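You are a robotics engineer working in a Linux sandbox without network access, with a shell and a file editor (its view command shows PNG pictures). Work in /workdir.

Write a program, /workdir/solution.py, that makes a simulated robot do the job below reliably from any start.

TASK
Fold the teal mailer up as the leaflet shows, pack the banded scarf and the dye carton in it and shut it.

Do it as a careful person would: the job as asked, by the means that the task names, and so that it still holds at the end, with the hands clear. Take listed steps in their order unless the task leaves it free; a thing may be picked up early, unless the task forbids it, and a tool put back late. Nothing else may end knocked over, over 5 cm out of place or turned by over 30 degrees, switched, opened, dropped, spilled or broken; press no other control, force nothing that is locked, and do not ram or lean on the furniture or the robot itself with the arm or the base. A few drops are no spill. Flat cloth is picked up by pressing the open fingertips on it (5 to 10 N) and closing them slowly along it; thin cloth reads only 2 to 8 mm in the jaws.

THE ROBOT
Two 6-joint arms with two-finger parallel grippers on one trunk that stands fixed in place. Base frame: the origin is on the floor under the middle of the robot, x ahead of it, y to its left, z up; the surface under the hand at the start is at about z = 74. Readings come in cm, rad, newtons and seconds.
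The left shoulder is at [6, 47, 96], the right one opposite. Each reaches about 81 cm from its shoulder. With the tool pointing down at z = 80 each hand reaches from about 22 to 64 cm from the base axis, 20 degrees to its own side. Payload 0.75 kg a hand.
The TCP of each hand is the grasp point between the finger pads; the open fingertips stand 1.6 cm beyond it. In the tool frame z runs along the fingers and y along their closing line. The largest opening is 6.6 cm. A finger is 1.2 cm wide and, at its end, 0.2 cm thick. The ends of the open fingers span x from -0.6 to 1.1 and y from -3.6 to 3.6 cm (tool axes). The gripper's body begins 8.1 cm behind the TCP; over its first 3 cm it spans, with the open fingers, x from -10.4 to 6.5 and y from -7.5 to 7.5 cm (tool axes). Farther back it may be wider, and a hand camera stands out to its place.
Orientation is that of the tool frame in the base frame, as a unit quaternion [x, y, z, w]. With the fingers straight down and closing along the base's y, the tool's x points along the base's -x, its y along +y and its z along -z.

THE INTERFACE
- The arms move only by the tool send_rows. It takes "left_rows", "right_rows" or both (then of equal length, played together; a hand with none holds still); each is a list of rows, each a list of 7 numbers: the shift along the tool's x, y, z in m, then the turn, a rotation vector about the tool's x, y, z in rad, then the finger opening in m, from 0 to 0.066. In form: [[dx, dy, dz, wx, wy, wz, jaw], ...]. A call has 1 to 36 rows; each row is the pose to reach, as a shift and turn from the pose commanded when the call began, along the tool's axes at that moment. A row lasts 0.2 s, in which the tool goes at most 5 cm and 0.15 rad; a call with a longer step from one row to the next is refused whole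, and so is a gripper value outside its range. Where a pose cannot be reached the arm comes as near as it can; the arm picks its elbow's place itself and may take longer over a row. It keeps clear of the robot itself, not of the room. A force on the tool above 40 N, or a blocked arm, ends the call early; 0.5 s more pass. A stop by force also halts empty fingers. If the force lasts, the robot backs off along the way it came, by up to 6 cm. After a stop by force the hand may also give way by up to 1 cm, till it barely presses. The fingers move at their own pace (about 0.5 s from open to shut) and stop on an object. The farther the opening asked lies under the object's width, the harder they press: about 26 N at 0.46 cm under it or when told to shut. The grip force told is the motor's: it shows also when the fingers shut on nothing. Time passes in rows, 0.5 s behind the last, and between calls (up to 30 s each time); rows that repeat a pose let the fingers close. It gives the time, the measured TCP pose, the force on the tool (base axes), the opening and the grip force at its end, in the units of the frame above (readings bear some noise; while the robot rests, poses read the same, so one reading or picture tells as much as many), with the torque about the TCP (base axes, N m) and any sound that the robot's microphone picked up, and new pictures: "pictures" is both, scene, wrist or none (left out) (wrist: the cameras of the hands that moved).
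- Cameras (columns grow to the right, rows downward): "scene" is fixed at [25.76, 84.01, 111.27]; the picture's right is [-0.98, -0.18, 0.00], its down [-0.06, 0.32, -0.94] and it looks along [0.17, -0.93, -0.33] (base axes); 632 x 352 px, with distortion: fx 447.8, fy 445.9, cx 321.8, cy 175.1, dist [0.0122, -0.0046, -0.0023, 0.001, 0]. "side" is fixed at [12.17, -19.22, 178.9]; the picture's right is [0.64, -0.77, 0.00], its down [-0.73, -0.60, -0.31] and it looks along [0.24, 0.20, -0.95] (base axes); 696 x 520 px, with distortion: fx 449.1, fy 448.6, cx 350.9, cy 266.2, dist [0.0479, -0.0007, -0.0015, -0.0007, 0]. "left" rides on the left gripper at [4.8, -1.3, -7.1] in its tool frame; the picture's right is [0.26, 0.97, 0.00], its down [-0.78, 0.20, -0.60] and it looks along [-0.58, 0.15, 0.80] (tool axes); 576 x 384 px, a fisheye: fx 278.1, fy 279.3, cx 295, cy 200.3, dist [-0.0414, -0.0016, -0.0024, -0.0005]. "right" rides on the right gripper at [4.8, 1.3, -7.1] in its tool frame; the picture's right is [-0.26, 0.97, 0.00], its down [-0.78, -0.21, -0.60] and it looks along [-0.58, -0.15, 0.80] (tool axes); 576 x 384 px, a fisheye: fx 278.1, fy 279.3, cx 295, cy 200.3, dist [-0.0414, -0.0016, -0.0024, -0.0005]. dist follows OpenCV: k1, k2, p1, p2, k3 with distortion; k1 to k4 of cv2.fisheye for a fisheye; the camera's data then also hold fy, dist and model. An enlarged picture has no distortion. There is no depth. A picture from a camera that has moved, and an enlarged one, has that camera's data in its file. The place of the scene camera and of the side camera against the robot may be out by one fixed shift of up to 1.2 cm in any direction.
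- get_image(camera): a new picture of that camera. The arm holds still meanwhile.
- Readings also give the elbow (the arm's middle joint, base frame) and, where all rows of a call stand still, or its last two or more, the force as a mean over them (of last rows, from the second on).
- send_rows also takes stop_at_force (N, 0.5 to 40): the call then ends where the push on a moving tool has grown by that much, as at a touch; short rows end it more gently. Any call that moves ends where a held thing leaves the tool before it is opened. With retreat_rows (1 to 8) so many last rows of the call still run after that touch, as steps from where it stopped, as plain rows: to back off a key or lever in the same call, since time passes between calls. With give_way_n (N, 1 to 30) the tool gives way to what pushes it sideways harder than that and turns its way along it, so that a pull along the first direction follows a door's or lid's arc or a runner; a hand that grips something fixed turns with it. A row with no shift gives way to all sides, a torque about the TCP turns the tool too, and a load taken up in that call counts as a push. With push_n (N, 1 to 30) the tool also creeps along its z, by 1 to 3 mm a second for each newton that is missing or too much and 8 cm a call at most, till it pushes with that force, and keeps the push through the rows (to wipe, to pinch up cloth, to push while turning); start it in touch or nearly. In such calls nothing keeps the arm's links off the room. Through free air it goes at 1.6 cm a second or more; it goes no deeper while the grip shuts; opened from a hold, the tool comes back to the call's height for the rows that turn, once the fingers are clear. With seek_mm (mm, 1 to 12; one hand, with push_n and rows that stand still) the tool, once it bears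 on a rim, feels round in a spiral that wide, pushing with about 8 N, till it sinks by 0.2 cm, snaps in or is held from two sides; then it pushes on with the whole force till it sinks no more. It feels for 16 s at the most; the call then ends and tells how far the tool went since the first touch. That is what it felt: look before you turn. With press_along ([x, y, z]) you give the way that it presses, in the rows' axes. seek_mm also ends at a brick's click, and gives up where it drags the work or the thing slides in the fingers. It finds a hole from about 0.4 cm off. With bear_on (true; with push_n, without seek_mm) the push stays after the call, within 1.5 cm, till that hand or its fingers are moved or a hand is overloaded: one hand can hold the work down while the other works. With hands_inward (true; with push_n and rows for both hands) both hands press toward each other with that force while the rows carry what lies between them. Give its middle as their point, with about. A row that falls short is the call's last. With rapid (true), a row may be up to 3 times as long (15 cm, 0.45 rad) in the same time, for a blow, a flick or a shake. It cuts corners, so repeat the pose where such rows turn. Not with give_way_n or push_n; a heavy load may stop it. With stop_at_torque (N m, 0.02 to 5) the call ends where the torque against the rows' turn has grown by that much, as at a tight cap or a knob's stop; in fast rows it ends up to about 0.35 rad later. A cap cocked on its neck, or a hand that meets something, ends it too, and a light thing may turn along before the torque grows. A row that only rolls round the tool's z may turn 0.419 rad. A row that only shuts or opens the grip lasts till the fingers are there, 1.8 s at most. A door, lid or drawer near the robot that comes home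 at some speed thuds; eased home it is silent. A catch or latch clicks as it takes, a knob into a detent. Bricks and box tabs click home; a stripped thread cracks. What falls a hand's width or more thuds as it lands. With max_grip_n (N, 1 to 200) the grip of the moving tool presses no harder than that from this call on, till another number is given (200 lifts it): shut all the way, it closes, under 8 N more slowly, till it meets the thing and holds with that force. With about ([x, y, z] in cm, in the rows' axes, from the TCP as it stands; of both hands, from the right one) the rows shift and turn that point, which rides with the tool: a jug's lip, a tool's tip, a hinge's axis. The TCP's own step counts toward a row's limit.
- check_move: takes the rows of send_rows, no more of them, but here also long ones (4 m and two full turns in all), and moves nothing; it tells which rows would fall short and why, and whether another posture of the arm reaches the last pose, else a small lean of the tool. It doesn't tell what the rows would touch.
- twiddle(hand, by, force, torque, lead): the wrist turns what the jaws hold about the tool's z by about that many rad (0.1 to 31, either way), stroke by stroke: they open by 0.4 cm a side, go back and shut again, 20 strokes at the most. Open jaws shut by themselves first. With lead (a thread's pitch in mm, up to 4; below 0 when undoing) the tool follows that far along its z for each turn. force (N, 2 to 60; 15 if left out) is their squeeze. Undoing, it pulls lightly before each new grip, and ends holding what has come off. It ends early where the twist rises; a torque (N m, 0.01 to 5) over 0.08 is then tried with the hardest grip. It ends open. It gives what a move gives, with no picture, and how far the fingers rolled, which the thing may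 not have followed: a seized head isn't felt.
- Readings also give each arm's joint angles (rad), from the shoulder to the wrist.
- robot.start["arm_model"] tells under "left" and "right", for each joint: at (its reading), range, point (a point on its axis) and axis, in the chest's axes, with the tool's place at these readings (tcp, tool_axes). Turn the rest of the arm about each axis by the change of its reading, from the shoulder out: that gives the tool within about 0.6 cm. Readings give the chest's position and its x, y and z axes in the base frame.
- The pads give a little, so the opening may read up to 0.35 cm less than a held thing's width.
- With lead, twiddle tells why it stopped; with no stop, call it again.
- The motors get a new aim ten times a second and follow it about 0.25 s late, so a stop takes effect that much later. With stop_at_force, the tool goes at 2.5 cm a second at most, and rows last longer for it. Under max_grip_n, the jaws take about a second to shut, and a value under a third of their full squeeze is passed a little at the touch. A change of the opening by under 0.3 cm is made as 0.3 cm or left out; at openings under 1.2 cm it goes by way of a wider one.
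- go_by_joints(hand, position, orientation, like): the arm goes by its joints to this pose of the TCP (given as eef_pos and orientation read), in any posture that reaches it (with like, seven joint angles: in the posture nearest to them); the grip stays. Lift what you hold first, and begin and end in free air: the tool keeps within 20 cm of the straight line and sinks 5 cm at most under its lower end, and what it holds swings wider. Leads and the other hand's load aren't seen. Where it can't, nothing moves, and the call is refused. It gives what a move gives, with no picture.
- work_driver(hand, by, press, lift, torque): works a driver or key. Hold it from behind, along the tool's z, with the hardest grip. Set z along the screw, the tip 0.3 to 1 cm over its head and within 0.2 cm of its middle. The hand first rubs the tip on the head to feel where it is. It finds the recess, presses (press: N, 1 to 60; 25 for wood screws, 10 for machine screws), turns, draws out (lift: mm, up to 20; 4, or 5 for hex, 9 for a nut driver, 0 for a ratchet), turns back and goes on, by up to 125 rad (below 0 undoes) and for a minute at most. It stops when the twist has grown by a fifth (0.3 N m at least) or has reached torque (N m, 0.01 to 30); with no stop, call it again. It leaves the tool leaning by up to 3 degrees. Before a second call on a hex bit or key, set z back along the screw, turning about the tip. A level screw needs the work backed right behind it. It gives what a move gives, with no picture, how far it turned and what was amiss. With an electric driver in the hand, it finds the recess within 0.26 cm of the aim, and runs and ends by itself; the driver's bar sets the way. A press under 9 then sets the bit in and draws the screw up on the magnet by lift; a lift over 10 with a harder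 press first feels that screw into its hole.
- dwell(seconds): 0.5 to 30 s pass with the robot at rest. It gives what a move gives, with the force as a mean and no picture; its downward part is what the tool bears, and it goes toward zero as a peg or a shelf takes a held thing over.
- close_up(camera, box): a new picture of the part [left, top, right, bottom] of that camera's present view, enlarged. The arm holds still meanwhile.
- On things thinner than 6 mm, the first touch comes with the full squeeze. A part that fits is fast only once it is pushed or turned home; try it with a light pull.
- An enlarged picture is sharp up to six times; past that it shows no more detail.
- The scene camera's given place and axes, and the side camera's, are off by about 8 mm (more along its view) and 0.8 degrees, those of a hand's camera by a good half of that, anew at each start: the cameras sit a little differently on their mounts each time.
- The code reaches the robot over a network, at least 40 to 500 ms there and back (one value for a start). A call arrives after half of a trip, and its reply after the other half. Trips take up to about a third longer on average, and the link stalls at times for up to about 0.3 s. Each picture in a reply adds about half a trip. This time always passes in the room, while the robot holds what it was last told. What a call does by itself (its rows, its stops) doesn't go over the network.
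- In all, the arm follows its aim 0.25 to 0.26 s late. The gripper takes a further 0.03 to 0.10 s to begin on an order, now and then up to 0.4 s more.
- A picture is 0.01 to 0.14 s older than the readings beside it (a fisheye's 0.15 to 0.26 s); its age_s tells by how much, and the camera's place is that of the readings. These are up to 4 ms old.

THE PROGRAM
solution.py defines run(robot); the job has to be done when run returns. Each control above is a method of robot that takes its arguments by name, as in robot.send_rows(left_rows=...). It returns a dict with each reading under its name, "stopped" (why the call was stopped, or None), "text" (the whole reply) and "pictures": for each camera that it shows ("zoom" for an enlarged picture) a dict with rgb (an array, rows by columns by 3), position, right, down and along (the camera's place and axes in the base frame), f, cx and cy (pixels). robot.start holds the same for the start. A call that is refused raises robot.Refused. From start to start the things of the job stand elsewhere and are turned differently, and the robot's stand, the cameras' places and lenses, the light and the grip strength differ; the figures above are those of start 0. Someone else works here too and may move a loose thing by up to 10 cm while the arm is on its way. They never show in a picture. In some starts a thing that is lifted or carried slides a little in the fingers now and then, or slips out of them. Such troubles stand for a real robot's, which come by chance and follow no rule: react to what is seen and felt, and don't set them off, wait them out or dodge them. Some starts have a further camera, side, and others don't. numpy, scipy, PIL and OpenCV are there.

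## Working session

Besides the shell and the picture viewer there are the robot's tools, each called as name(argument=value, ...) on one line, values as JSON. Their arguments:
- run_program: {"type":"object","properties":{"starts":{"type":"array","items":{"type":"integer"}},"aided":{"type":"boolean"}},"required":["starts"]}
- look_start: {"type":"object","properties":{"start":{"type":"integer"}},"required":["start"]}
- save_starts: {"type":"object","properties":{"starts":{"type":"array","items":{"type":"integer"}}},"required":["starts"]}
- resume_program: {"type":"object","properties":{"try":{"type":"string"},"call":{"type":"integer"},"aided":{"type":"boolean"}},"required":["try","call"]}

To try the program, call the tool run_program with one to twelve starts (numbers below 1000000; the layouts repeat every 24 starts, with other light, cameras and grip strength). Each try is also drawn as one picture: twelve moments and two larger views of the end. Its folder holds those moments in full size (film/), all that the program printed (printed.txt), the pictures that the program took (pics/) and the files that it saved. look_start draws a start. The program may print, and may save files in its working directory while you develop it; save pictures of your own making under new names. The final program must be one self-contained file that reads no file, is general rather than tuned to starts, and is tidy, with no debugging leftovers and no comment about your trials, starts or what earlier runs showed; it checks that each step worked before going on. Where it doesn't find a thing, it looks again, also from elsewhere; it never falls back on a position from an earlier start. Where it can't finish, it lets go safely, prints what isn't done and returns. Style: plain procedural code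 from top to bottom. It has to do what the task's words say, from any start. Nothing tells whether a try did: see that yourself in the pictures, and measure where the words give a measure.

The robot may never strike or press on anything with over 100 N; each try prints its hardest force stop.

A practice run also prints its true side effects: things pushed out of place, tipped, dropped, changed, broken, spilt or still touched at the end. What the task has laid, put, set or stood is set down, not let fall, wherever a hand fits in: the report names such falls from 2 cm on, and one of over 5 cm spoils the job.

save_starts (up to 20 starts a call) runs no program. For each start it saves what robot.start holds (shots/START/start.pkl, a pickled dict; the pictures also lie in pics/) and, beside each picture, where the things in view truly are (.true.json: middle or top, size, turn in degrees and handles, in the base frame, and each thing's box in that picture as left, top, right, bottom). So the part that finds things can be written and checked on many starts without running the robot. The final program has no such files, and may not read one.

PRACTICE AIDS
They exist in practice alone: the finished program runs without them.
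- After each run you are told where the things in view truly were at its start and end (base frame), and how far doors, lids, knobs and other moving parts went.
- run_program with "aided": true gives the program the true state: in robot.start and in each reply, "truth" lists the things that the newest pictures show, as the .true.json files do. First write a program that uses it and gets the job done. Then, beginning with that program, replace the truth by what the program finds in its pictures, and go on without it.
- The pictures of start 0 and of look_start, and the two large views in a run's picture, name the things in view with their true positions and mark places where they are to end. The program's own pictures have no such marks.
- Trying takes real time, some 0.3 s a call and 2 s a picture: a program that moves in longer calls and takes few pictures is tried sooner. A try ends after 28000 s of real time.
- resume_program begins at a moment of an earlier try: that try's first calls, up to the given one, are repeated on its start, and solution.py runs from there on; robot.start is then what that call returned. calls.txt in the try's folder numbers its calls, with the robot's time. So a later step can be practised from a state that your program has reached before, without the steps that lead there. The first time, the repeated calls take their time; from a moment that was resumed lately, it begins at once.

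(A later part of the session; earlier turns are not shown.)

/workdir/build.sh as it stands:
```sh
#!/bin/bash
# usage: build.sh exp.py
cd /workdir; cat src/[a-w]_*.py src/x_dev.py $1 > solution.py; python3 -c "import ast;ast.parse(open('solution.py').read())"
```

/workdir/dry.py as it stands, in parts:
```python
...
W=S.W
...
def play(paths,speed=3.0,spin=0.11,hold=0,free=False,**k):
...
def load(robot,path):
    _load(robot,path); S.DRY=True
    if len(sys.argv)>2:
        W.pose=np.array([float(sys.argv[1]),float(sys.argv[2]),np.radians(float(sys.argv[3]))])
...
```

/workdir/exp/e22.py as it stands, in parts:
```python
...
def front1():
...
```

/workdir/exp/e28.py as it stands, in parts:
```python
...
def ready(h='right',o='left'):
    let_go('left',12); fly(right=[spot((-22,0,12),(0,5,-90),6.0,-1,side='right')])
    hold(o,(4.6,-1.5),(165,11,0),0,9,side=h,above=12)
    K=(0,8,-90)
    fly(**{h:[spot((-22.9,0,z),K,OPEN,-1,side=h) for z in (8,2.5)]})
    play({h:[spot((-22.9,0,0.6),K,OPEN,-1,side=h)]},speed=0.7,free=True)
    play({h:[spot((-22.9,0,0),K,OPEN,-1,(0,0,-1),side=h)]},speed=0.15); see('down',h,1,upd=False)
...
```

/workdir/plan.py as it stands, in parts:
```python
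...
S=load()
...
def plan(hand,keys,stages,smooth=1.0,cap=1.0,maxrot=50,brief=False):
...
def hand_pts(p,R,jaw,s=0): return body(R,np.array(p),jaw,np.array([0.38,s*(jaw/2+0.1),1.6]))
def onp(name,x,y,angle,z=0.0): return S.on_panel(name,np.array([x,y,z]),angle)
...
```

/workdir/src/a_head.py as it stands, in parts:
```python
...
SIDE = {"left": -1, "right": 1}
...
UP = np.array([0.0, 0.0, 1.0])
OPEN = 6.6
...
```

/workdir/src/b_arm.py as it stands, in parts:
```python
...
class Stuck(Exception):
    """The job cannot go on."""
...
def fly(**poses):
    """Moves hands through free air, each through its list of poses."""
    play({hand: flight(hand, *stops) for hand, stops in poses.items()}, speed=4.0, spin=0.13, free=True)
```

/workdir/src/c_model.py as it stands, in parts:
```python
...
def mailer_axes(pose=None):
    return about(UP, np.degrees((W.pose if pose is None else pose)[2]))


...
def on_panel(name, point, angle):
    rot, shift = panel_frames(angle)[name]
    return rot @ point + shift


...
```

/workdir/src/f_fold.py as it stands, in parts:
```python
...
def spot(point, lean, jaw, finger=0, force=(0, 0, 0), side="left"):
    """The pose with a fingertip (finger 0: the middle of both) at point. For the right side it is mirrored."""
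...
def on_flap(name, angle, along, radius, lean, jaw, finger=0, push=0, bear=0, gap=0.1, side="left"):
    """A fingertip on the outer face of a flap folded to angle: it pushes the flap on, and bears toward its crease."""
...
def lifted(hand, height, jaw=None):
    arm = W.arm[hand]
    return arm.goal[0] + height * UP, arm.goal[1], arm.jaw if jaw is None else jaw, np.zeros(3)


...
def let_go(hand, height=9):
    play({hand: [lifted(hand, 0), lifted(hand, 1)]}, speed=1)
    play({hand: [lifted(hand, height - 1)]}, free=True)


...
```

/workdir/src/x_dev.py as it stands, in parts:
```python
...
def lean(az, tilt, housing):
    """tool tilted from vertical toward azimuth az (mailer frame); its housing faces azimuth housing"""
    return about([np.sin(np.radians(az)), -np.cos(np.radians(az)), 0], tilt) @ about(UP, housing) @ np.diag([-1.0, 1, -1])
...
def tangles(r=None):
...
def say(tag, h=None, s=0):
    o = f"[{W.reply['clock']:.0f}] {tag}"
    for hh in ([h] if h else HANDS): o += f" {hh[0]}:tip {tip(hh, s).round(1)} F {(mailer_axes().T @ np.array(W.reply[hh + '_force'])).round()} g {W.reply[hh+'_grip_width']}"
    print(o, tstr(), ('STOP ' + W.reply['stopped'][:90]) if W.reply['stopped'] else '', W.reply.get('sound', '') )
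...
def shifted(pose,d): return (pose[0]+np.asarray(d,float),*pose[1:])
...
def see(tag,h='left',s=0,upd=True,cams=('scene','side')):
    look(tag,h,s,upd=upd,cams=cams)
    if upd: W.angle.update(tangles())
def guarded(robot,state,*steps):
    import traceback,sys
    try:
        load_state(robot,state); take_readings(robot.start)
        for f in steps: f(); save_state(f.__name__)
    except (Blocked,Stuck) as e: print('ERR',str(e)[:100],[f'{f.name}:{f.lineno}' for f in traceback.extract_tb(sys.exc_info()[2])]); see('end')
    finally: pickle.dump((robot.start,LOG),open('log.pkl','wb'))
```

resume_program(try="048_start7", call=165, aided=true)

```text
start 7: the program ran to its end; ended at 313 s after 21 calls; force stops 0; side effects: order box is still touched; order box right inner is still touched; order box left front ear is still touched; picture: runs/049_start7/film.png
truly, at the start (base frame, cm): teal mailer middle [35.8, 9.8, 74.1], turned -86.0 degrees; banded scarf middle [40.0, -25.9, 75.8], turned 88.0 degrees; teal mailer inside top [36.2, 9.9, 74.3], turned -86.0 degrees; dye carton middle [49.9, -26.9, 75.8], turned 79.0 degrees; teal mailer left outer wall middle [34.9, 22.3, 74.1], turned to -0.0 degrees (shut 90.0, open 0.0); teal mailer left back ear middle [43.6, 21.9, 74.1], turned to 0.0 degrees (shut 90.0, open 0.0); teal mailer back wall middle [44.6, 10.5, 74.1], turned to -0.0 degrees (shut 90.0, open 0.0); teal mailer left wall top middle [34.6, 25.8, 74.1], turned to 0.0 degrees (shut 90.0, open 0.0); teal mailer left front ear middle [26.3, 20.6, 74.1], turned to -0.0 degrees (shut 90.0, open 0.0); teal mailer front wall middle [27.1, 9.2, 74.1], turned to 0.0 degrees (shut 90.0, open 0.0); teal mailer left inner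 wall middle [34.4, 29.2, 74.1], turned to 0.0 degrees (shut 90.0, open 0.0); teal mailer left lid wing middle [52.5, 21.6, 74.1], turned to 0.0 degrees (shut 90.0, open 0.0); teal mailer lid middle [53.2, 11.1, 74.1], turned to -0.0 degrees (shut 90.0, open 0.0); goods board middle [45.0, -26.4, 74.4], turned 84.0 degrees; teal mailer right back ear middle [45.3, -1.0, 74.1], turned to 0.0 degrees (shut 90.0, open 0.0); teal mailer right outer wall middle [36.7, -2.6, 74.1], turned to -0.0 degrees (shut 90.0, open 0.0)
truly, at the end (base frame, cm): teal mailer middle [36.4, 9.9, 74.1], turned -85.0 degrees; banded scarf middle [40.0, -25.9, 75.8], turned 88.0 degrees; teal mailer inside top [36.8, 9.9, 74.3], turned -85.0 degrees; dye carton middle [49.9, -26.9, 75.8], turned 79.0 degrees; teal mailer right inner wall middle [37.9, -8.7, 76.7], turned to 14.9 degrees (shut 90.0, open 0.0); teal mailer left front ear middle [32.1, 18.7, 77.4], turned to 87.4 degrees (shut 90.0, open 0.0); teal mailer left back ear middle [39.2, 19.2, 77.5], turned to 89.6 degrees (shut 90.0, open 0.0); teal mailer right wall top middle [37.7, -6.0, 74.6], turned to 20.8 degrees (shut 90.0, open 0.0); teal mailer front wall middle [30.4, 9.4, 77.2], turned to 83.4 degrees (shut 90.0, open 0.0); teal mailer left outer wall middle [35.3, 22.4, 74.2], turned to 0.1 degrees (shut 90.0, open 0.0); teal mailer right outer wall middle [37.4, -2.5, 74.3], turned to 3.2 degrees (shut 90.0, open 0.0); teal mailer back wall middle [42.4, 10.4, 77.3], turned to 82.0 degrees (shut 90.0, open 0.0); teal mailer left wall top middle [35.0, 25.8, 74.2], turned to -0.9 degrees (shut 90.0, open 0.0); teal mailer right front ear middle [33.6, 0.9, 77.4], turned to 95.8 degrees (shut 90.0, open 0.0); teal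 mailer right back ear middle [40.7, 1.3, 77.5], turned to 91.4 degrees (shut 90.0, open 0.0); teal mailer right lid wing middle [44.4, 0.0, 85.9], turned to -0.0 degrees (shut 90.0, open 0.0)
truly, parts that move: teal mailer left outer wall turns from 90 (shut) to 0 (open) degrees: -0 at the start, -0 to 0.1 on the way, 0.1 at the end; teal mailer left back ear turns from 90 (shut) to 0 (open) degrees: 0 at the start, 0 to 89.6 on the way, 89.6 at the end; teal mailer back wall turns from 90 (shut) to 0 (open) degrees: -0 at the start, -0 to 82.4 on the way, 82 at the end; teal mailer left wall top turns from 90 (shut) to 0 (open) degrees: 0 at the start, -1 to 0 on the way, -0.9 at the end; teal mailer left front ear turns from 90 (shut) to 0 (open) degrees: -0 at the start, -0 to 92.7 on the way, 87.4 at the end; teal mailer front wall turns from 90 (shut) to 0 (open) degrees: 0 at the start, 0 to 83.5 on the way, 83.4 at the end; teal mailer left inner wall turns from 90 (shut) to 0 (open) degrees: 0 at the start, 0 to 1.1 on the way, 0.9 at the end; teal mailer left lid wing turns from 90 (shut) to 0 (open) degrees: 0 at the start, -0.7 to 0 on the way, -0.7 at the end
  TEXT taken
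[302] bite gf 6.4 r:tip [22.4 -0.1  0.5] F [ 6.  4. -8.] g 4.74 back=82 front=83 lbe=90 lfe=88 rbe=91 rfe=96 ro=2 | M [0. 0.] yaw -0  
[304] shut gf 2.7 r:tip [22.3  0.1  0.6] F [-4. 10. -6.] g 4.43 back=82 front=83 lbe=90 lfe=88 rbe=91 rfe=96 ro=2 | M [-0.1  0. ] yaw 1  
[307] (5, 6, 6) gf 1.8 r:tip [22.2  0.1  2.2] F [-2.  4. -7.] g 4.0 back=82 front=83 lbe=90 lfe=88 rbe=91 rfe=96 ri=4 ro=5 rt=5 | M [-0.1  0. ] yaw 1  
[309] (3, 12, 11) gf 2.3 r:tip [21.9  0.1  2.8] F [-2.  4. -7.] g 4.0 back=82 front=83 lbe=90 lfe=88 rbe=91 rfe=96 ri=7 ro=6 rt=7 | M [-0.1  0. ] yaw 1  
[310] (0, 22, 12) gf 2.7 r:tip [21.7  0.1  3.4] F [ 4.  2. -6.] g 4.03 back=82 front=83 lbe=90 lfe=87 rbe=91 rfe=96 ri=10 ro=5 rt=10 | M [-0.1  0.1] yaw 1  
[312] (0, 32, 12) gf 1.7 r:tip [21.   0.2  4.5] F [ 1.  4. -3.] g 4.03 back=82 front=83 lbe=90 lfe=87 rbe=91 rfe=96 ri=15 ro=3 rt=21 | M [-0.1  0.1] yaw 1  
STATE soft clock 312.5
```

```bash
cd /workdir; cat > p4.py <<'E'
from plan import *
ST=[(36,6,-90),(36,14,-90)]
hold=hand_pts([18,0,0.3],S.lean(-150,27,30),6.6)
def key(n,x,y,A,jaw,s,**k): return dict(p=onp(n,x,y,A,-0.1),jaw=jaw,s=s,angle=A,other=hold,tag=str(A.get(n)),**k)
print('back2 open'); plan('left',[key('back',-7.3,5.65+5.4,{'back':a,'front':40},6.6,1) for a in (45,70,90,110,130,150,168)],ST)
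print('back2 closed'); plan('left',[key('back',-7.3,5.65+5.4,{'back':a,'front':40},0,0) for a in (45,70,90,110,130,150,168)],ST)
for X in (-3,-7):
  print('front2 closed',X); plan('left',[key('front',X,-5.65-5.0,{'back':95,'front':a},0,0) for a in (35,60,90,120,145,168)],ST)
print('front2 open'); plan('left',[key('front',-7.3,-5.65-5.0,{'back':95,'front':a},6.6,1) for a in (35,60,90,120,145,168)],ST)
E
time python3 p4.py
```

```text
back2 open
  45     p [-7.3  9.6  3.8] lean(15.0, 37.5, 30.0) slack 1.0 f+/lw q456 [ 67  26 -84] [ 72  30 -99]
  70     p [-7.3  7.7  5.1] lean(-15.0, 75.0, 0.0) slack 0.7 rail/lw q456 [  85   76 -132] [  76   81 -136]
  90     p [-7.3  5.9  5.6] lean(-30.0, 67.5, -30.0) slack 1.3 rail/lw q456 [  67   79 -141] [  60   83 -146]
  110    p [-7.3  4.   5.3] lean(-45.0, 60.0, -45.0) slack 1.7 f-/lw q456 [  53   84 -138] [  47   87 -145]
  130    p [-7.3  2.4  4.4] lean(-60.0, 52.5, -60.0) slack 1.8 f-/lw q456 [  41   88 -139] [  36   88 -148]
  150    p [-7.3  1.1  3.1] lean(-60.0, 52.5, -60.0) slack 1.0 f-/lw q456 [  42   85 -141] [  36   85 -149]
  168    p [-7.3  0.4  1.5] lean(-75.0, 52.5, -60.0) slack 1.3 cam/table q456 [  34   95 -130] [  29   93 -139]
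back2 closed
  45     p [-7.3  9.6  3.8] lean(15.0, 45.0, 30.0) slack -0.1 f+/back q456 [  84   31 -105] [  83   37 -114]
  70     p [-7.3  7.7  5.1] lean(-30.0, 75.0, 15.0) slack -0.4 f-/lw q456 [ 71  88 -90] [ 65  93 -95]
  90     p [-7.3  5.9  5.6] lean(-45.0, 67.5, 0.0) slack 0.9 rail/lw q456 [ 58  95 -86] [ 52  97 -94]
  110    p [-7.3  4.   5.3] lean(-45.0, 60.0, 0.0) slack 2.5 f-/lw q456 [ 54  87 -87] [ 49  89 -95]
  130    p [-7.3  2.4  4.4] lean(-45.0, 52.5, 0.0) slack 3.5 rail/table q456 [ 50  79 -87] [ 45  80 -96]
  150    p [-7.3  1.1  3.1] lean(-45.0, 45.0, 0.0) slack 3.7 rail/table q456 [ 46  71 -86] [ 43  71 -95]
  168    p [-7.3  0.4  1.5] lean(-45.0, 45.0, 0.0) slack 2.1 rail/table q456 [ 47  69 -88] [ 43  69 -96]
front2 closed -3
  35     p [-3.  -9.9  2.8] lean(150.0, 15.0, -105.0) slack 1.4 rail/bench q456 [ -13   61 -119] [ -16   51 -120]
  60     p [-3.  -8.4  4.4] lean(135.0, 15.0, -105.0) slack 2.4 housing/bench q456 [ -16   59 -118] [ -19   49 -119]
  90     p [-3.  -5.9  5.2] lean(120.0, 15.0, -105.0) slack 2.7 housing/bench q456 [ -18   55 -119] [ -21   46 -120]
  120    p [-3.  -3.4  4.6] lean(120.0, 15.0, -105.0) slack 2.7 housing/bench q456 [ -18   55 -122] [ -21   46 -123]
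  145    p [-3.  -1.7  3.2] lean(120.0, 22.5, -105.0) slack 1.4 housing/bench q456 [ -27   56 -115] [ -32   46 -113]
  168    p [-3.  -0.8  1.4] lean(120.0, 22.5, -105.0) slack 0.9 cam/lid q456 [ -28   55 -115] [ -33   44 -112]
front2 closed -7
  35     p [-7.  -9.9  2.8] lean(150.0, 15.0, -105.0) slack 1.4 rail/bench q456 [ -15   56 -119] [ -18   47 -121]
  60     p [-7.  -8.4  4.4] lean(135.0, 15.0, -105.0) slack 2.4 housing/bench q456 [ -17   54 -118] [ -21   45 -120]
  90     p [-7.  -5.9  5.2] lean(120.0, 15.0, -105.0) slack 2.7 housing/bench q456 [ -20   50 -119] [ -23   42 -121]
  120    p [-7.  -3.4  4.6] lean(120.0, 15.0, -105.0) slack 2.7 housing/bench q456 [ -20   50 -122] [ -23   42 -125]
  145    p [-7.  -1.7  3.2] lean(120.0, 22.5, -105.0) slack 1.4 housing/bench q456 [ -29   51 -114] [ -35   42 -112]
  168    p [-7.  -0.8  1.4] lean(120.0, 22.5, -105.0) slack 0.9 cam/lid q456 [ -30   49 -114] [ -37   39 -111]
front2 open
  35     p [-7.3 -9.9  2.8] lean(135.0, 15.0, -90.0) slack 1.0 housing/bench q456 [ -19   48 -101] [ -23   40 -102]
  60     p [-7.3 -8.4  4.4] lean(135.0, 15.0, -90.0) slack 1.4 f-/lfe q456 [ -19   51 -104] [ -22   43 -106]
  90     p [-7.3 -5.9  5.2] lean(135.0, 15.0, -90.0) slack 1.8 f-/lfe q456 [ -18   52 -108] [ -21   44 -111]
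  120    p [-7.3 -3.4  4.6] lean(120.0, 15.0, -90.0) slack 1.2 f-/lfe q456 [ -21   47 -108] [ -24   39 -112]
  145    p [-7.3 -1.7  3.2] lean(120.0, 22.5, -90.0) slack 1.4 housing/bench q456 [-31  47 -99] [-37  39 -98]
  168    p [-7.3 -0.8  1.4] lean(120.0, 22.5, -90.0) slack 0.9 cam/lw q456 [-32  45 -98] [-40  36 -96]
real	0m37.536s
user	0m37.683s
sys	0m2.748s
```

```bash
cd /workdir; cat > exp/e30.py <<'E'
def back2(h='left'):
    hold('right',(18,0),(-150,27,30),OPEN,10)
    a0=W.angle['back']; L=(-10,68,48)
    fly(left=[spot((-20,0,12),(0,45,35),OPEN,1),on_flap('back',a0-8,-19,5.8,L,OPEN,1)])
    play({h:[on_flap('back',a0-8,-7.3,5.6,L,OPEN,1)]},speed=2)
    P=[(70,(-22,76,5),1,0),(90,(-35,69,-28),1,1),(110,(-50,60,-50),2,2),(130,(-60,54,-58),2,2),(150,(-65,52,-60),3,1),(167,(-70,50,-60),3,1)]
    play({h:[on_flap('back',a,-7.3,5.4,l,OPEN,1,n,b) for a,l,n,b in P]},speed=1,hold=10); see('b',s=1,upd=False)
    play({h:[on_flap('back',a,-7.3,5.5,l,OPEN,1) for a,l,n,b in P[::-1]]+[on_flap('back',70,-19,5.6,P[0][1],OPEN,1)]},speed=1.5); W.angle['back']=95; see('back2')
    fly(left=[spot((-21,0,12),(0,30,0),0),spot((-18,-9,12),(135,15,-100),0)])
def front2(h='left'):
    X=-3; a0=W.angle['front']; L=(140,16,-105)
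    def at_edge(a,out=0,push=0):
        p,R,j,f=on_flap('front',a,X,6.2,L,0,push=push,gap=0)
        return p+1.3*R[:,2]-(0.65+out)*mailer_axes()[:,1],R,j,f
    fly(left=[shifted(at_edge(a0,0.8),6*UP),at_edge(a0,0.8)])
    play({h:[at_edge(a,0,1) for a in (a0,55,70)]},speed=0.8); see('f',upd=False)
    P=[(90,(130,16,-105),5.0,0.5,2,0),(120,(120,17,-105),5.0,0.5,2,1),(145,(120,21,-105),5.1,0.3,3,1),(167,(120,23,-105),5.1,0.1,3,1)]
    play({h:[on_flap('front',a,X,r,l,0,0,n,b,g) for a,l,r,g,n,b in P]},speed=0.8,hold=10); see('f',upd=False)
    play({h:[on_flap('front',a,X,5.3,l,0,gap=0.6) for a,l,*_ in P[::-1]]+[spot((X,-8,9),L,0)]},speed=1.5); W.angle['front']=95; see('front2')
    fly(left=[spot((-18,-7,12),(135,15,-100),0),spot((-20,0,12),(0,30,60),0)])
EAR={'back':[(-25,4.6,(5,49,90)),(15,4.5,(5,50,90)),(45,4.5,(5,50,90)),(80,4.5,(8,51,95)),(120,4.4,(12,52,100)),(145,4.3,(14,53,103)),(160,4.3,(14,54,105))],
     'front':[(-25,4.6,(0,45,110)),(15,4.5,(0,45,110)),(45,4.5,(0,45,110)),(80,4.5,(0,45,110)),(120,4.4,(0,46,118)),(145,4.3,(-10,50,120)),(157,4.3,(-14,52,120))]}
def fold_ear(h,wall):
    n=f'left {wall} ear'; P=EAR[wall]; Y=7.6 if wall=='back' else -7.6
    def at_(a,r,L,push=0,w=90): return on_flap(n,{n:a,wall:w},Y,r,L,0,push=push,gap=0.2,side=h)
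    out=at_(-14,7.5,P[0][2])
    fly(**{h:[spot((-18,Y*0.6,8),P[0][2],0,side=h),shifted(out,1.5*UP),out]})
    play({h:[at_(*P[0])]},speed=1,free=True)
    play({h:[at_(*p,1) for p in P[1:]]},speed=1,hold=10); see('e',h,upd=False)
    play({h:[at_(*p,0,90) for p in P[5:2:-1]]+[spot((-13,Y*0.2,5),P[2][2],0,side=h),spot((-16,0,9),P[2][2],0,side=h)]},speed=1.5); W.angle[n.replace('left',h)]=90; see('e',h)
def lears(): fold_ear('left','back'); fold_ear('left','front')
def rears():
    let_go('right',12)
    hold('left',(18,0),(-150,27,30),OPEN,9,side='right')
    fold_ear('right','back'); fold_ear('right','front')
def run(robot): guarded(robot,'/workdir/runs/037_start7/front1.state',back2,front2,lears,rears)
E
./build.sh exp/e30.py; python3 dry.py
```

```text
guarded:644 front2:661 :: l rail/bench 0.9, l housing/bench 1.8, l f+/bench 1.9, l f-/bench 2.5
guarded:644 front2:662 :: l rail/bench 1.2, l housing/bench 1.8, l f+/bench 2.3
guarded:644 lears:677 fold_ear:673 :: l cam/bench 2.5
time 118
```

```bash
cd /workdir; sed -i "s/L=(140,16,-105)/L=(155,15,-95)/; s/(90,(130,16,-105)/(90,(130,16,-100)/; s/at_edge(a0,0.8)/at_edge(a0,0.6)/g" exp/e30.py; ./build.sh exp/e30.py; python3 dry.py; python3 -c "
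import pickle;s=pickle.load(open('runs/037_start7/front1.state','rb'));print(s['pose'],s['angle'])"
```

```text
guarded:644 front2:661 :: l housing/bench 2.2
guarded:644 front2:662 :: l housing/bench 2.2
guarded:644 lears:677 fold_ear:673 :: l cam/bench 2.5
time 118
[36.3         9.8        -1.50636949] {'left back ear': 12.3, 'right back ear': 0.5, 'right outer': 0.8, 'back': 41.3, 'left outer': 0.1, 'right top': -0.0, 'left wing': -0.8, 'left top': 0.0, 'left inner': -0.0, 'right wing': 0.0, 'right inner': -0.0, 'right front ear': -1.4, 'front': 37.0, 'left front ear': 13.2}
```

resume_program(try="037_start7", call=70, aided=true)

```text
start 7: the program ran to its end; ended at 248 s after 60 calls; force stops 0; side effects: order box left inner is still touched; picture: runs/050_start7/film.png
truly, at the start (base frame, cm): teal mailer middle [35.8, 9.8, 74.1], turned -86.0 degrees; banded scarf middle [40.0, -25.9, 75.8], turned 88.0 degrees; teal mailer inside top [36.2, 9.9, 74.3], turned -86.0 degrees; dye carton middle [49.9, -26.9, 75.8], turned 79.0 degrees; teal mailer left outer wall middle [34.9, 22.3, 74.1], turned to -0.0 degrees (shut 90.0, open 0.0); teal mailer left back ear middle [43.6, 21.9, 74.1], turned to 0.0 degrees (shut 90.0, open 0.0); teal mailer back wall middle [44.6, 10.5, 74.1], turned to -0.0 degrees (shut 90.0, open 0.0); teal mailer left wall top middle [34.6, 25.8, 74.1], turned to 0.0 degrees (shut 90.0, open 0.0); teal mailer left front ear middle [26.3, 20.6, 74.1], turned to -0.0 degrees (shut 90.0, open 0.0); teal mailer front wall middle [27.1, 9.2, 74.1], turned to 0.0 degrees (shut 90.0, open 0.0); teal mailer left inner wall middle [34.4, 29.2, 74.1], turned to 0.0 degrees (shut 90.0, open 0.0); teal mailer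 left lid wing middle [52.5, 21.6, 74.1], turned to 0.0 degrees (shut 90.0, open 0.0); teal mailer lid middle [53.2, 11.1, 74.1], turned to -0.0 degrees (shut 90.0, open 0.0); goods board middle [45.0, -26.4, 74.4], turned 84.0 degrees; teal mailer right back ear middle [45.3, -1.0, 74.1], turned to 0.0 degrees (shut 90.0, open 0.0); teal mailer right outer wall middle [36.7, -2.6, 74.1], turned to -0.0 degrees (shut 90.0, open 0.0)
truly, at the end (base frame, cm): teal mailer middle [38.0, 10.3, 74.3], turned -87.0 degrees; banded scarf middle [40.0, -25.9, 75.8], turned 88.0 degrees; teal mailer inside top [38.4, 10.3, 74.4], turned -87.0 degrees; dye carton middle [49.9, -26.9, 75.8], turned 79.0 degrees; teal mailer left inner wall middle [37.0, 29.7, 74.1], turned to 1.7 degrees (shut 90.0, open 0.0); teal mailer left wall top middle [37.2, 26.2, 74.1], turned to 0.5 degrees (shut 90.0, open 0.0); teal mailer left outer wall middle [37.4, 22.8, 74.3], turned to -2.8 degrees (shut 90.0, open 0.0); teal mailer right wall top middle [38.8, -5.7, 74.2], turned to 1.2 degrees (shut 90.0, open 0.0); teal mailer right inner wall middle [38.9, -9.1, 74.3], turned to 0.6 degrees (shut 90.0, open 0.0); teal mailer left back ear middle [41.9, 19.5, 78.1], turned to 87.3 degrees (shut 90.0, open 0.0); teal mailer left front ear middle [33.4, 19.1, 78.0], turned to 88.3 degrees (shut 90.0, open 0.0); teal mailer right front ear middle [34.3, 1.2, 77.8], turned to 92.8 degrees (shut 90.0, open 0.0); teal mailer right outer wall middle [38.6, -2.2, 74.2], turned to 0.7 degrees (shut 90.0, open 0.0); teal mailer right back ear middle [42.8, 1.4, 77.9], turned to 88.5 degrees (shut 90.0, open 0.0); teal mailer right lid wing middle [48.3, 0.1, 85.2], turned to -0.0 degrees (shut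 90.0, open 0.0); teal mailer left lid wing middle [47.3, 21.1, 85.4], turned to -0.7 degrees (shut 90.0, open 0.0)
truly, parts that move: teal mailer left outer wall turns from 90 (shut) to 0 (open) degrees: -0 at the start, -5.7 to 0.3 on the way, -2.8 at the end; teal mailer left back ear turns from 90 (shut) to 0 (open) degrees: 0 at the start, -24.3 to 156 on the way, 87.3 at the end; teal mailer back wall turns from 90 (shut) to 0 (open) degrees: -0 at the start, -0 to 147.5 on the way, 69.1 at the end; teal mailer left wall top turns from 90 (shut) to 0 (open) degrees: 0 at the start, -0.9 to 1.5 on the way, 0.5 at the end; teal mailer left front ear turns from 90 (shut) to 0 (open) degrees: -0 at the start, -25.5 to 158.8 on the way, 88.3 at the end; teal mailer front wall turns from 90 (shut) to 0 (open) degrees: 0 at the start, 0 to 148.1 on the way, 73.1 at the end; teal mailer left inner wall turns from 90 (shut) to 0 (open) degrees: 0 at the start, 0 to 2.8 on the way, 1.7 at the end; teal mailer left lid wing turns from 90 (shut) to 0 (open) degrees: 0 at the start, -0.8 to 0 on the way, -0.7 at the end
[148] b gf 0.0 l:tip [-7.6  1.6  2.9] F [-11.  -3.  28.] g 6.45 back=148 front=37 lbe=-24 lfe=13 rbe=-24 | M [-0.1 -0.3] yaw 1  
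[153] back2 gf 0.1 l:tip [-19.8   4.6   6.6] F [  2.   7. -10.] g 6.6 back=80 front=37 lbe=-7 lfe=13 rbe=-9 | M [-0.1 -0.4] yaw 1  
STATE back2 clock 159.7
[164] f gf 25.4 l:tip [-3.1 -8.5  4.7] F [-1. -4. -6.] g 0.0 back=79 front=69 lfe=13 rbe=-9 | M [0.  0.1] yaw -0 tilt 1  
[170] f gf 25.5 l:tip [-2.7 -0.7  2.3] F [-13.  -9.  22.] g 0.0 back=77 front=148 lbe=-7 lfe=-26 rbe=-9 rfe=-25 | M [0.  1.5] yaw -4  
[173] front2 gf 25.9 l:tip [-2.7 -8.2  9. ] F [-1. -1. -6.] g 0.0 back=77 front=82 lfe=-6 rbe=-9 rfe=-9 | M [0.  1.5] yaw -4  
STATE front2 clock 180.0
[190] e gf 25.7 l:tip [-4.7  3.9  2.3] F [-3. -5.  6.] g 0.0 back=71 front=82 lbe=156 lfe=-6 rbe=-9 rfe=-9 | M [0. 0.] yaw -1  
[194] e gf 26.4 l:tip [-15.9  -0.1   9.1] F [ 2.  9. -7.] g 0.0 back=71 front=82 lbe=87 lfe=-6 rbe=-9 rfe=-9 | M [0. 0.] yaw -1  
[204] e gf 26.3 l:tip [-5.2 -3.9  2. ] F [-2. -3.  4.] g 0.0 back=71 front=73 lbe=87 lfe=159 rbe=-9 rfe=-9 | M [0. 0.] yaw -0  
[208] e gf 25.5 l:tip [-16.1   0.    9.1] F [ 0. -1. -7.] g 0.0 back=71 front=73 lbe=87 lfe=88 rbe=-9 rfe=-9 | M [0. 0.] yaw 1  
STATE lears clock 207.8
[230] e gf 25.6 r:tip [5.  4.  2.4] F [ 6. -7.  5.] g 0.0 back=69 front=73 lbe=87 lfe=88 rbe=158 rfe=-9 | M [0. 0.] yaw -1  
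[234] e gf 26.1 r:tip [15.9  0.1  9.3] F [-8.  8. -6.] g 0.0 back=69 front=73 lbe=87 lfe=88 rbe=89 rfe=-9 | M [0. 0.] yaw 0  
[244] e gf 25.9 r:tip [ 5.2 -3.8  1.9] F [ 8. -8.  6.] g 0.0 back=69 front=73 lbe=87 lfe=88 li=2 lo=-3 rbe=88 rfe=165 | M [-0.3  0.6] yaw 2 tilt 1  
[248] e gf 25.7 r:tip [15.7  0.2  9.3] F [-7.  9. -8.] g 0.0 back=69 front=73 lbe=87 lfe=88 li=2 lo=-3 rbe=88 rfe=93 | M [-0.3  0.6] yaw 2 tilt 1  
STATE rears clock 247.5
```

```bash
cd /workdir; cat > exp/e31.py <<'E'
def curl(a1,a2,a3): return {'left outer':a1,'left top':a2,'left inner':a3}
def L(t): return np.degrees(np.arctan2(6,t)),np.hypot(6,t),-90
Y=-0.5
def step(h='right'):
    K=(0,8,-90); J=4.0; n='left outer'
    play({h:[lifted(h,0),lifted(h,2)]},speed=1)
    fly(**{h:[spot((-16.6,-6.3,2.5),K,J,-1,side=h)]})
    play({h:[spot((-16.6,-6.3,0.6),K,J,-1,side=h)]},speed=0.7,free=True); say('over',h,1)
    play({h:[spot((-16.6,y,0),K,J,-1,f,side=h) for y,f in ((-6.3,(0,0,-0.5)),(-5.88,(0,3,-0.5)))]},speed=0.15); say('side',h,1)
    play({h:[spot((-15.63,-5.88,0),K,J,-1,f,side=h) for f in ((0,2,-0.5),(6,2,-0.5))]},speed=0.15); say('step',h,1)
    def at_step(a,t,b,y=-5.88,r=6.3,fy=1):
        p,R,j,f=on_flap(n,a,y,r,(0,t,-90),J,-1,bear=b,gap=0,side=h)
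        return p,R,j,f+fy*mailer_axes()[:,1]
    play({h:[at_step(0,8,6),at_step(13,8,6)]},speed=0.3); see('bite',h,1,upd=False)
    play({h:[at_step(35,0,5),at_step(56,-8,4)]},speed=0.5); see('up',h,1,upd=False)
    play({h:[at_step(54,-8,0,fy=0),at_step(50,-8,0,-8.2,6.5,0),spot((-17,-8.5,5),(0,10,-90),J,-1,side=h)]},speed=1); see('rest',h,1,upd=False)
def carry(h='right',o='left'):
    n='left inner'; K=(0,20,-90); S=SIDE[h]
    def at_end(a,depth):
        p,R,j,f=on_flap(n,curl(a,3,3),Y,6.0,K,0,1,gap=0,side=h)
        return p-depth*UP,R,j,f
    fly(**{h:[spot((-24,-8.5,5),K,0,1,side=h),spot((-24,Y,2),K,0,1,side=h)]})
    play({h:[shifted(at_end(15,2.8),mailer_axes()[:,0]*S*0.5)]},speed=1,free=True)
    play({h:[at_end(a,d) for a,d in ((18,3.0),(30,2.7),(45,2.2),(60,1.8),(75,2.0),(86,2.3))]},speed=0.8); see('90',h,-S,upd=False)
    play({h:[on_flap(n,curl(*a),Y,3.8,L(18),j,1,1,side=h) for a,j in (((90,15,10),2),((89,45,12),5.5))]},speed=0.6); see('a2',h,-S,upd=False)
    def astride(a,r1,r2,gap=0.1):
        A=on_panel('left outer',np.array([-9.33-r1,Y,-gap]),curl(*a)); B=on_panel(n,np.array([-16.3-r2,Y,-0.1]),curl(*a)); d=B-A
        return spot(B,L(np.degrees(np.arctan2(d[2],d[0]))),min(np.linalg.norm(d)-0.2,OPEN),1,side=h)
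    play({h:[astride((88,80,13),4.6,3.8,0.3)]},speed=0.5); see('180',h,-S,upd=False)
    play({h:[astride((89,95,30),3.4,3.8)]},speed=0.5); see('215',h,-S,upd=False)
    play({o:[lifted(o,0),lifted(o,1)]},speed=1); play({o:[spot(p,(165,15,0),0,side=h) for p in ((4.8,-1.5,4),(6,-1.5,8),(16,-1.5,12))]},free=True)
    play({h:[astride((89,95,60),2.6,3.8)]},speed=0.5); see('245',h,-S,upd=False)
def latch(h='right'):
    play({h:[spot((-9,Y,2.4),L(0),j,side=h) for j in (1.6,0.8)]},speed=0.3,hold=3); say('shut',h,1); see('shut',h,1,upd=False)
    play({h:[spot((-9,Y,2.4),L(0),0.3,side=h)]},hold=5); say('sq',h,1); see('squeeze',h,1,upd=False)
    play({h:[spot((-9,Y,2.4),L(0),2,side=h)]},hold=3); see('open',h,1,upd=False)
def run(robot): guarded(robot,'/workdir/runs/049_start7/../048_start7/ready.state',step,carry,latch)
E
./build.sh exp/e31.py; python3 dry.py
```

```text
guarded:644 step:661 :: r HAND 3.5
guarded:644 step:662 :: r HAND 3.5
guarded:644 carry:668 :: r q6 -169.9
guarded:644 carry:669 :: r q6 -168.8
guarded:644 carry:670 :: r q6 -166.6
guarded:644 carry:677 :: l HAND 3.8
guarded:644 carry:677 :: l HAND 3.7
time 44
```

```bash
cd /workdir; sed -i "s/K=(0,8,-90); J=4.0/K=(0,11,-90); J=3.2/; s/at_step(0,8,6),at_step(13,8,6)/at_step(0,11,6),at_step(13,9,6)/; s/at_step(35,0,5),at_step(56,-8,4)/at_step(35,3,5),at_step(56,-3,4)/; s/at_step(54,-8,0,fy=0),at_step(50,-8,0/at_step(54,-3,0,fy=0),at_step(50,-3,0/" exp/e31.py; ./build.sh exp/e31.py; python3 dry.py
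```

```text
guarded:644 carry:668 :: r q6 -169.9
guarded:644 carry:669 :: r q6 -168.8
guarded:644 carry:670 :: r q6 -166.6
guarded:644 carry:677 :: l HAND 3.8
guarded:644 carry:677 :: l HAND 3.7
time 44
```

resume_program(try="048_start7", call=165, aided=true)

```text
start 7: the program ran to its end; ended at 341 s after 42 calls; force stops 0; side effects: none; picture: runs/051_start7/film.png
truly, at the start (base frame, cm): teal mailer middle [35.8, 9.8, 74.1], turned -86.0 degrees; banded scarf middle [40.0, -25.9, 75.8], turned 88.0 degrees; teal mailer inside top [36.2, 9.9, 74.3], turned -86.0 degrees; dye carton middle [49.9, -26.9, 75.8], turned 79.0 degrees; teal mailer left outer wall middle [34.9, 22.3, 74.1], turned to -0.0 degrees (shut 90.0, open 0.0); teal mailer left back ear middle [43.6, 21.9, 74.1], turned to 0.0 degrees (shut 90.0, open 0.0); teal mailer back wall middle [44.6, 10.5, 74.1], turned to -0.0 degrees (shut 90.0, open 0.0); teal mailer left wall top middle [34.6, 25.8, 74.1], turned to 0.0 degrees (shut 90.0, open 0.0); teal mailer left front ear middle [26.3, 20.6, 74.1], turned to -0.0 degrees (shut 90.0, open 0.0); teal mailer front wall middle [27.1, 9.2, 74.1], turned to 0.0 degrees (shut 90.0, open 0.0); teal mailer left inner wall middle [34.4, 29.2, 74.1], turned to 0.0 degrees (shut 90.0, open 0.0); teal mailer left lid wing middle [52.5, 21.6, 74.1], turned to 0.0 degrees (shut 90.0, open 0.0); teal mailer lid middle [53.2, 11.1, 74.1], turned to -0.0 degrees (shut 90.0, open 0.0); goods board middle [45.0, -26.4, 74.4], turned 84.0 degrees; teal mailer right back ear middle [45.3, -1.0, 74.1], turned to 0.0 degrees (shut 90.0, open 0.0); teal mailer right outer wall middle [36.7, -2.6, 74.1], turned to -0.0 degrees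 (shut 90.0, open 0.0)
truly, at the end (base frame, cm): teal mailer middle [36.3, 9.9, 74.1], turned -85.0 degrees; banded scarf middle [40.0, -25.9, 75.8], turned 88.0 degrees; teal mailer inside top [36.7, 10.0, 74.3], turned -85.0 degrees; dye carton middle [49.9, -26.9, 75.8], turned 79.0 degrees; teal mailer right front ear middle [33.5, 0.6, 77.5], turned to 88.0 degrees (shut 90.0, open 0.0); teal mailer right back ear middle [40.6, 1.3, 77.5], turned to 91.4 degrees (shut 90.0, open 0.0); teal mailer right outer wall middle [37.3, -2.5, 74.2], turned to 0.3 degrees (shut 90.0, open 0.0); teal mailer right wall top middle [37.6, -6.0, 74.2], turned to -0.4 degrees (shut 90.0, open 0.0); teal mailer front wall middle [30.3, 9.5, 77.2], turned to 82.7 degrees (shut 90.0, open 0.0); teal mailer right inner wall middle [37.9, -9.4, 74.2], turned to 0.5 degrees (shut 90.0, open 0.0); teal mailer left lid wing middle [42.7, 21.0, 85.9], turned to -0.7 degrees (shut 90.0, open 0.0); teal mailer back wall middle [42.4, 10.4, 77.3], turned to 81.8 degrees (shut 90.0, open 0.0); teal mailer right lid wing middle [44.4, 0.0, 85.9], turned to -0.0 degrees (shut 90.0, open 0.0); teal mailer left front ear middle [32.0, 18.8, 77.5], turned to 86.5 degrees (shut 90.0, open 0.0); teal mailer left wall top middle [35.0, 25.9, 74.2], turned to -0.9 degrees (shut 90.0, open 0.0); teal mailer left inner wall middle [34.7, 29.3, 74.2], turned to 0.8 degrees (shut 90.0, open 0.0)
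truly, parts that move: teal mailer left outer wall turns from 90 (shut) to 0 (open) degrees: -0 at the start, -0 to 0.1 on the way, 0.1 at the end; teal mailer left back ear turns from 90 (shut) to 0 (open) degrees: 0 at the start, 0 to 89.6 on the way, 89.6 at the end; teal mailer back wall turns from 90 (shut) to 0 (open) degrees: -0 at the start, -0 to 82.1 on the way, 81.8 at the end; teal mailer left wall top turns from 90 (shut) to 0 (open) degrees: 0 at the start, -1 to 0 on the way, -0.9 at the end; teal mailer left front ear turns from 90 (shut) to 0 (open) degrees: -0 at the start, -0 to 87.6 on the way, 86.5 at the end; teal mailer front wall turns from 90 (shut) to 0 (open) degrees: 0 at the start, 0 to 84.7 on the way, 82.7 at the end; teal mailer left inner wall turns from 90 (shut) to 0 (open) degrees: 0 at the start, 0 to 0.9 on the way, 0.8 at the end; teal mailer left lid wing turns from 90 (shut) to 0 (open) degrees: 0 at the start, -0.7 to 0 on the way, -0.7 at the end
  TEXT taken
[296] over r:tip [16.6 -6.4  0.6] F [-3.  1.  5.] g 3.19 back=82 front=83 lbe=90 lfe=88 rbe=91 rfe=96 | M [0. 0.] yaw -0  
[298] side r:tip [16.6 -5.8  0.1] F [ 11. -12.   4.] g 3.19 back=82 front=83 lbe=90 lfe=87 rbe=91 rfe=96 | M [0. 0.] yaw -0  
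[303] step r:tip [15.6 -5.7  0.1] F [19. -9.  3.] g 3.32 back=82 front=83 lbe=90 lfe=87 rbe=91 rfe=96 | M [-0.1  0.1] yaw 1  
[304] bite gf 3.2 r:tip [15.5 -5.7  1.1] F [ 9.  0. -8.] g 3.29 back=82 front=83 lbe=90 lfe=87 rbe=91 rfe=96 ro=10 | M [-0.1  0.1] yaw 1  
[308] up gf 0.1 r:tip [13.4 -6.1  4.4] F [ 19. -11.   2.] g 3.13 back=82 front=85 lbe=90 lfe=87 rbe=91 rfe=104 | M [-0.1  0.1] yaw 1  
[311] rest gf 0.1 r:tip [16.9 -8.5  5. ] F [-11.   8.  -5.] g 3.19 back=82 front=83 lbe=90 lfe=87 rfe=96 | M [-0.1  0.1] yaw 1  
STATE step clock 310.9
[320] 90 gf 25.6 r:tip [ 9.8 -0.4 10.7] F [ 12. -11.  -0.] g 0.0 back=82 front=83 lbe=90 lfe=87 rbe=91 rfe=96 | M [-0.1  0.1] yaw 1  
[323] a2 gf 0.1 r:tip [ 6.  -0.7  8.9] F [-2.  2.  5.] g 5.55 back=82 front=83 lbe=90 lfe=87 rbe=91 rfe=96 | M [-0.1  0.1] yaw 1  
[325] 180 gf 0.1 r:tip [ 5.2 -0.6  6.6] F [-3.  2.  4.] g 4.96 back=82 front=83 lbe=90 lfe=87 rbe=91 rfe=96 | M [-0.1  0.1] yaw 1  
[328] 215 gf 0.2 r:tip [ 5.6 -0.5  4.2] F [10. -7.  2.] g 3.97 back=82 front=83 lbe=90 lfe=87 rbe=91 rfe=96 | M [-0.1  0.1] yaw 1  
[333] 245 gf 0.0 r:tip [ 6.9 -0.5  2.9] F [ 14. -10.   2.] g 2.6 back=82 front=83 lfe=86 rbe=91 rfe=96 | M [-0.2  0. ] yaw 1  
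STATE carry clock 333.2
[336] shut r:tip [ 9.5 -0.6  2.1] F [12. -9.  1.] g 0.81 back=82 front=83 lfe=86 rbe=91 rfe=90 | M [-0.1  0. ] yaw 1  
[336] shut gf 0.2 r:tip [ 9.5 -0.6  2.1] F [12. -9.  1.] g 0.81 back=82 front=83 lfe=86 rbe=91 rfe=90 | M [-0.1  0. ] yaw 1  
[338] sq r:tip [ 9.2 -0.5  2.2] F [ 2. -1.  2.] g 0.34 back=82 front=83 lfe=86 rbe=91 rfe=88 | M [-0.1  0. ] yaw 1  
[338] squeeze gf 0.1 r:tip [ 9.2 -0.5  2.2] F [ 2. -1.  2.] g 0.34 back=82 front=83 lfe=86 rbe=91 rfe=88 | M [-0.1  0. ] yaw 1  
[341] open gf 0.0 r:tip [10.1 -0.6  2.2] F [ 16. -11.   2.] g 2.01 back=82 front=83 lfe=86 rbe=91 rfe=88 | M [-0.1  0. ] yaw 1  
STATE latch clock 340.7
```

```bash
cd /workdir; python3 - <<'E'
s=open('exp/e31.py').read()
a=s.index('    def at_step'); b=s.index('def carry')
s=s[:a]+'''    def at_step(a,t,b,y=-5.84,r=6.3,fy=2.5):
        p,R,j,f=on_flap(n,a,y,r,(np.degrees(np.arctan2(t[1],t[0])),np.hypot(*t),-90),J,-1,bear=b,gap=0.05,side=h)
        return p,R,j,f+fy*mailer_axes()[:,1]
    play({h:[at_step(0,(11,0),7),at_step(13,(9,5),7)]},speed=0.3); see('bite',h,1,upd=False)
    play({h:[at_step(30,(4,12),6)]},speed=0.5); see('up',h,1,upd=False)
    play({h:[at_step(45,(0,14),5),at_step(56,(-3,15),4)]},speed=0.5); see('up',h,1,upd=False)
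    play({h:[at_step(54,(-3,15),0,fy=0),at_step(50,(-3,15),0,-7.5,6.5,0),spot((-17,-8.5,5),(0,10,-90),J,-1,side=h)]},speed=1); see('rest',h,1,upd=False)
    if W.reply['truth'] and tangles().get(h+' outer',0)<10: raise Stuck('slip')
'''+s[b:]
open('exp/e31.py','w').write(s)
E
./build.sh exp/e31.py; python3 dry.py 2>&1 | head
```

```text
Traceback (most recent call last):
  File "/workdir/dry.py", line 47, in <module>
    try: S.run(F)
         ~~~~~^^^
  File "solution.py", line 685, in run
    def run(robot): guarded(robot,'/workdir/runs/049_start7/../048_start7/ready.state',step,carry,latch)
                    ~~~~~~~^^^^^^^^^^^^^^^^^^^^^^^^^^^^^^^^^^^^^^^^^^^^^^^^^^^^^^^^^^^^^^^^^^^^^^^^^^^^^
  File "solution.py", line 644, in guarded
    for f in steps: f(); save_state(f.__name__)
                    ~^^
```

```bash
cd /workdir; sed -i "s/if W.reply\['truth'\] and/if W.reply.get('truth') and/" exp/e31.py; ./build.sh exp/e31.py; python3 dry.py 2>&1 | head
```

```text
guarded:644 carry:670 :: r q6 -169.9
guarded:644 carry:671 :: r q6 -168.8
guarded:644 carry:672 :: r q6 -166.6
guarded:644 carry:679 :: l HAND 3.8
guarded:644 carry:679 :: l HAND 3.7
time 45
```

resume_program(try="048_start7", call=165, aided=true)

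```text
start 7: the program ran to its end; ended at 314 s after 19 calls; force stops 0; side effects: order box is still touched; order box left front ear is still touched; picture: runs/052_start7/film.png
truly, at the start (base frame, cm): teal mailer middle [35.8, 9.8, 74.1], turned -86.0 degrees; banded scarf middle [40.0, -25.9, 75.8], turned 88.0 degrees; teal mailer inside top [36.2, 9.9, 74.3], turned -86.0 degrees; dye carton middle [49.9, -26.9, 75.8], turned 79.0 degrees; teal mailer left outer wall middle [34.9, 22.3, 74.1], turned to -0.0 degrees (shut 90.0, open 0.0); teal mailer left back ear middle [43.6, 21.9, 74.1], turned to 0.0 degrees (shut 90.0, open 0.0); teal mailer back wall middle [44.6, 10.5, 74.1], turned to -0.0 degrees (shut 90.0, open 0.0); teal mailer left wall top middle [34.6, 25.8, 74.1], turned to 0.0 degrees (shut 90.0, open 0.0); teal mailer left front ear middle [26.3, 20.6, 74.1], turned to -0.0 degrees (shut 90.0, open 0.0); teal mailer front wall middle [27.1, 9.2, 74.1], turned to 0.0 degrees (shut 90.0, open 0.0); teal mailer left inner wall middle [34.4, 29.2, 74.1], turned to 0.0 degrees (shut 90.0, open 0.0); teal mailer left lid wing middle [52.5, 21.6, 74.1], turned to 0.0 degrees (shut 90.0, open 0.0); teal mailer lid middle [53.2, 11.1, 74.1], turned to -0.0 degrees (shut 90.0, open 0.0); goods board middle [45.0, -26.4, 74.4], turned 84.0 degrees; teal mailer right back ear middle [45.3, -1.0, 74.1], turned to 0.0 degrees (shut 90.0, open 0.0); teal mailer right outer wall middle [36.7, -2.6, 74.1], turned to -0.0 degrees (shut 90.0, open 0.0)
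truly, at the end (base frame, cm): teal mailer middle [36.4, 9.9, 74.1], turned -85.0 degrees; banded scarf middle [40.0, -25.9, 75.8], turned 88.0 degrees; teal mailer inside top [36.8, 9.9, 74.3], turned -85.0 degrees; dye carton middle [49.9, -26.9, 75.8], turned 79.0 degrees; teal mailer left front ear middle [32.1, 18.7, 77.4], turned to 87.0 degrees (shut 90.0, open 0.0); teal mailer left back ear middle [39.2, 19.2, 77.5], turned to 89.6 degrees (shut 90.0, open 0.0); teal mailer front wall middle [30.4, 9.4, 77.2], turned to 83.4 degrees (shut 90.0, open 0.0); teal mailer left outer wall middle [35.3, 22.4, 74.2], turned to 0.1 degrees (shut 90.0, open 0.0); teal mailer right front ear middle [33.6, 0.9, 77.4], turned to 95.8 degrees (shut 90.0, open 0.0); teal mailer back wall middle [42.5, 10.4, 77.3], turned to 82.1 degrees (shut 90.0, open 0.0); teal mailer left wall top middle [35.0, 25.8, 74.2], turned to -0.9 degrees (shut 90.0, open 0.0); teal mailer right wall top middle [37.7, -6.0, 74.2], turned to -0.5 degrees (shut 90.0, open 0.0); teal mailer right outer wall middle [37.4, -2.6, 74.2], turned to 0.7 degrees (shut 90.0, open 0.0); teal mailer right inner wall middle [38.0, -9.4, 74.3], turned to 0.5 degrees (shut 90.0, open 0.0); teal mailer left inner wall middle [34.8, 29.2, 74.2], turned to 0.9 degrees (shut 90.0, open 0.0); teal mailer left lid wing middle [42.7, 21.0, 85.9], turned to -0.7 degrees (shut 90.0, open 0.0)
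truly, parts that move: teal mailer left outer wall turns from 90 (shut) to 0 (open) degrees: -0 at the start, -0 to 0.1 on the way, 0.1 at the end; teal mailer left back ear turns from 90 (shut) to 0 (open) degrees: 0 at the start, 0 to 89.6 on the way, 89.6 at the end; teal mailer back wall turns from 90 (shut) to 0 (open) degrees: -0 at the start, -0 to 82.1 on the way, 82.1 at the end; teal mailer left wall top turns from 90 (shut) to 0 (open) degrees: 0 at the start, -1 to 0 on the way, -0.9 at the end; teal mailer left front ear turns from 90 (shut) to 0 (open) degrees: -0 at the start, -0 to 87.6 on the way, 87 at the end; teal mailer front wall turns from 90 (shut) to 0 (open) degrees: 0 at the start, 0 to 84.6 on the way, 83.4 at the end; teal mailer left inner wall turns from 90 (shut) to 0 (open) degrees: 0 at the start, 0 to 0.9 on the way, 0.9 at the end; teal mailer left lid wing turns from 90 (shut) to 0 (open) degrees: 0 at the start, -0.7 to 0 on the way, -0.7 at the end
  TEXT taken
[296] over r:tip [16.6 -6.4  0.5] F [-1.  0.  5.] g 3.19 back=82 front=83 lbe=90 lfe=88 rbe=91 rfe=96 | M [0. 0.] yaw -0  
[298] side r:tip [16.6 -5.8  0.1] F [  8. -12.   4.] g 3.19 back=82 front=83 lbe=90 lfe=87 rbe=91 rfe=96 | M [0. 0.] yaw -0  
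[303] step r:tip [15.6 -5.7  0.1] F [19. -9.  3.] g 3.32 back=82 front=83 lbe=90 lfe=87 rbe=91 rfe=96 | M [-0.1  0.1] yaw 1  
[305] bite gf 0.0 r:tip [14.3 -5.7  2.1] F [-11.  10.  -7.] g 3.19 back=82 front=83 lbe=90 lfe=87 rbe=91 rfe=96 | M [-0.1  0.1] yaw 1  
[307] up gf 0.1 r:tip [14.2 -5.8  3.4] F [ 3. -1. -6.] g 3.19 back=82 front=83 lbe=90 lfe=87 rbe=91 rfe=96 | M [-0.1  0.1] yaw 1  
[310] up gf 0.0 r:tip [13.5 -5.7  4.5] F [17. -8.  2.] g 3.13 back=82 front=85 lbe=90 lfe=87 rbe=91 rfe=99 | M [-0.1  0.1] yaw 1  
[312] rest gf 0.0 r:tip [17.  -8.5  4.9] F [-12.   8.  -5.] g 3.19 back=82 front=83 lbe=90 lfe=87 rfe=96 | M [-0.1  0.1] yaw 1  
ERR slip ['guarded:644', 'step:664']
[312] end gf 25.6 l:tip [-4.8 -1.6  0.2] F [ 1.  2. 24.] g 0.0 back=82 front=83 lbe=90 lfe=87 rfe=96 | M [-0.1  0.1] yaw 1
```

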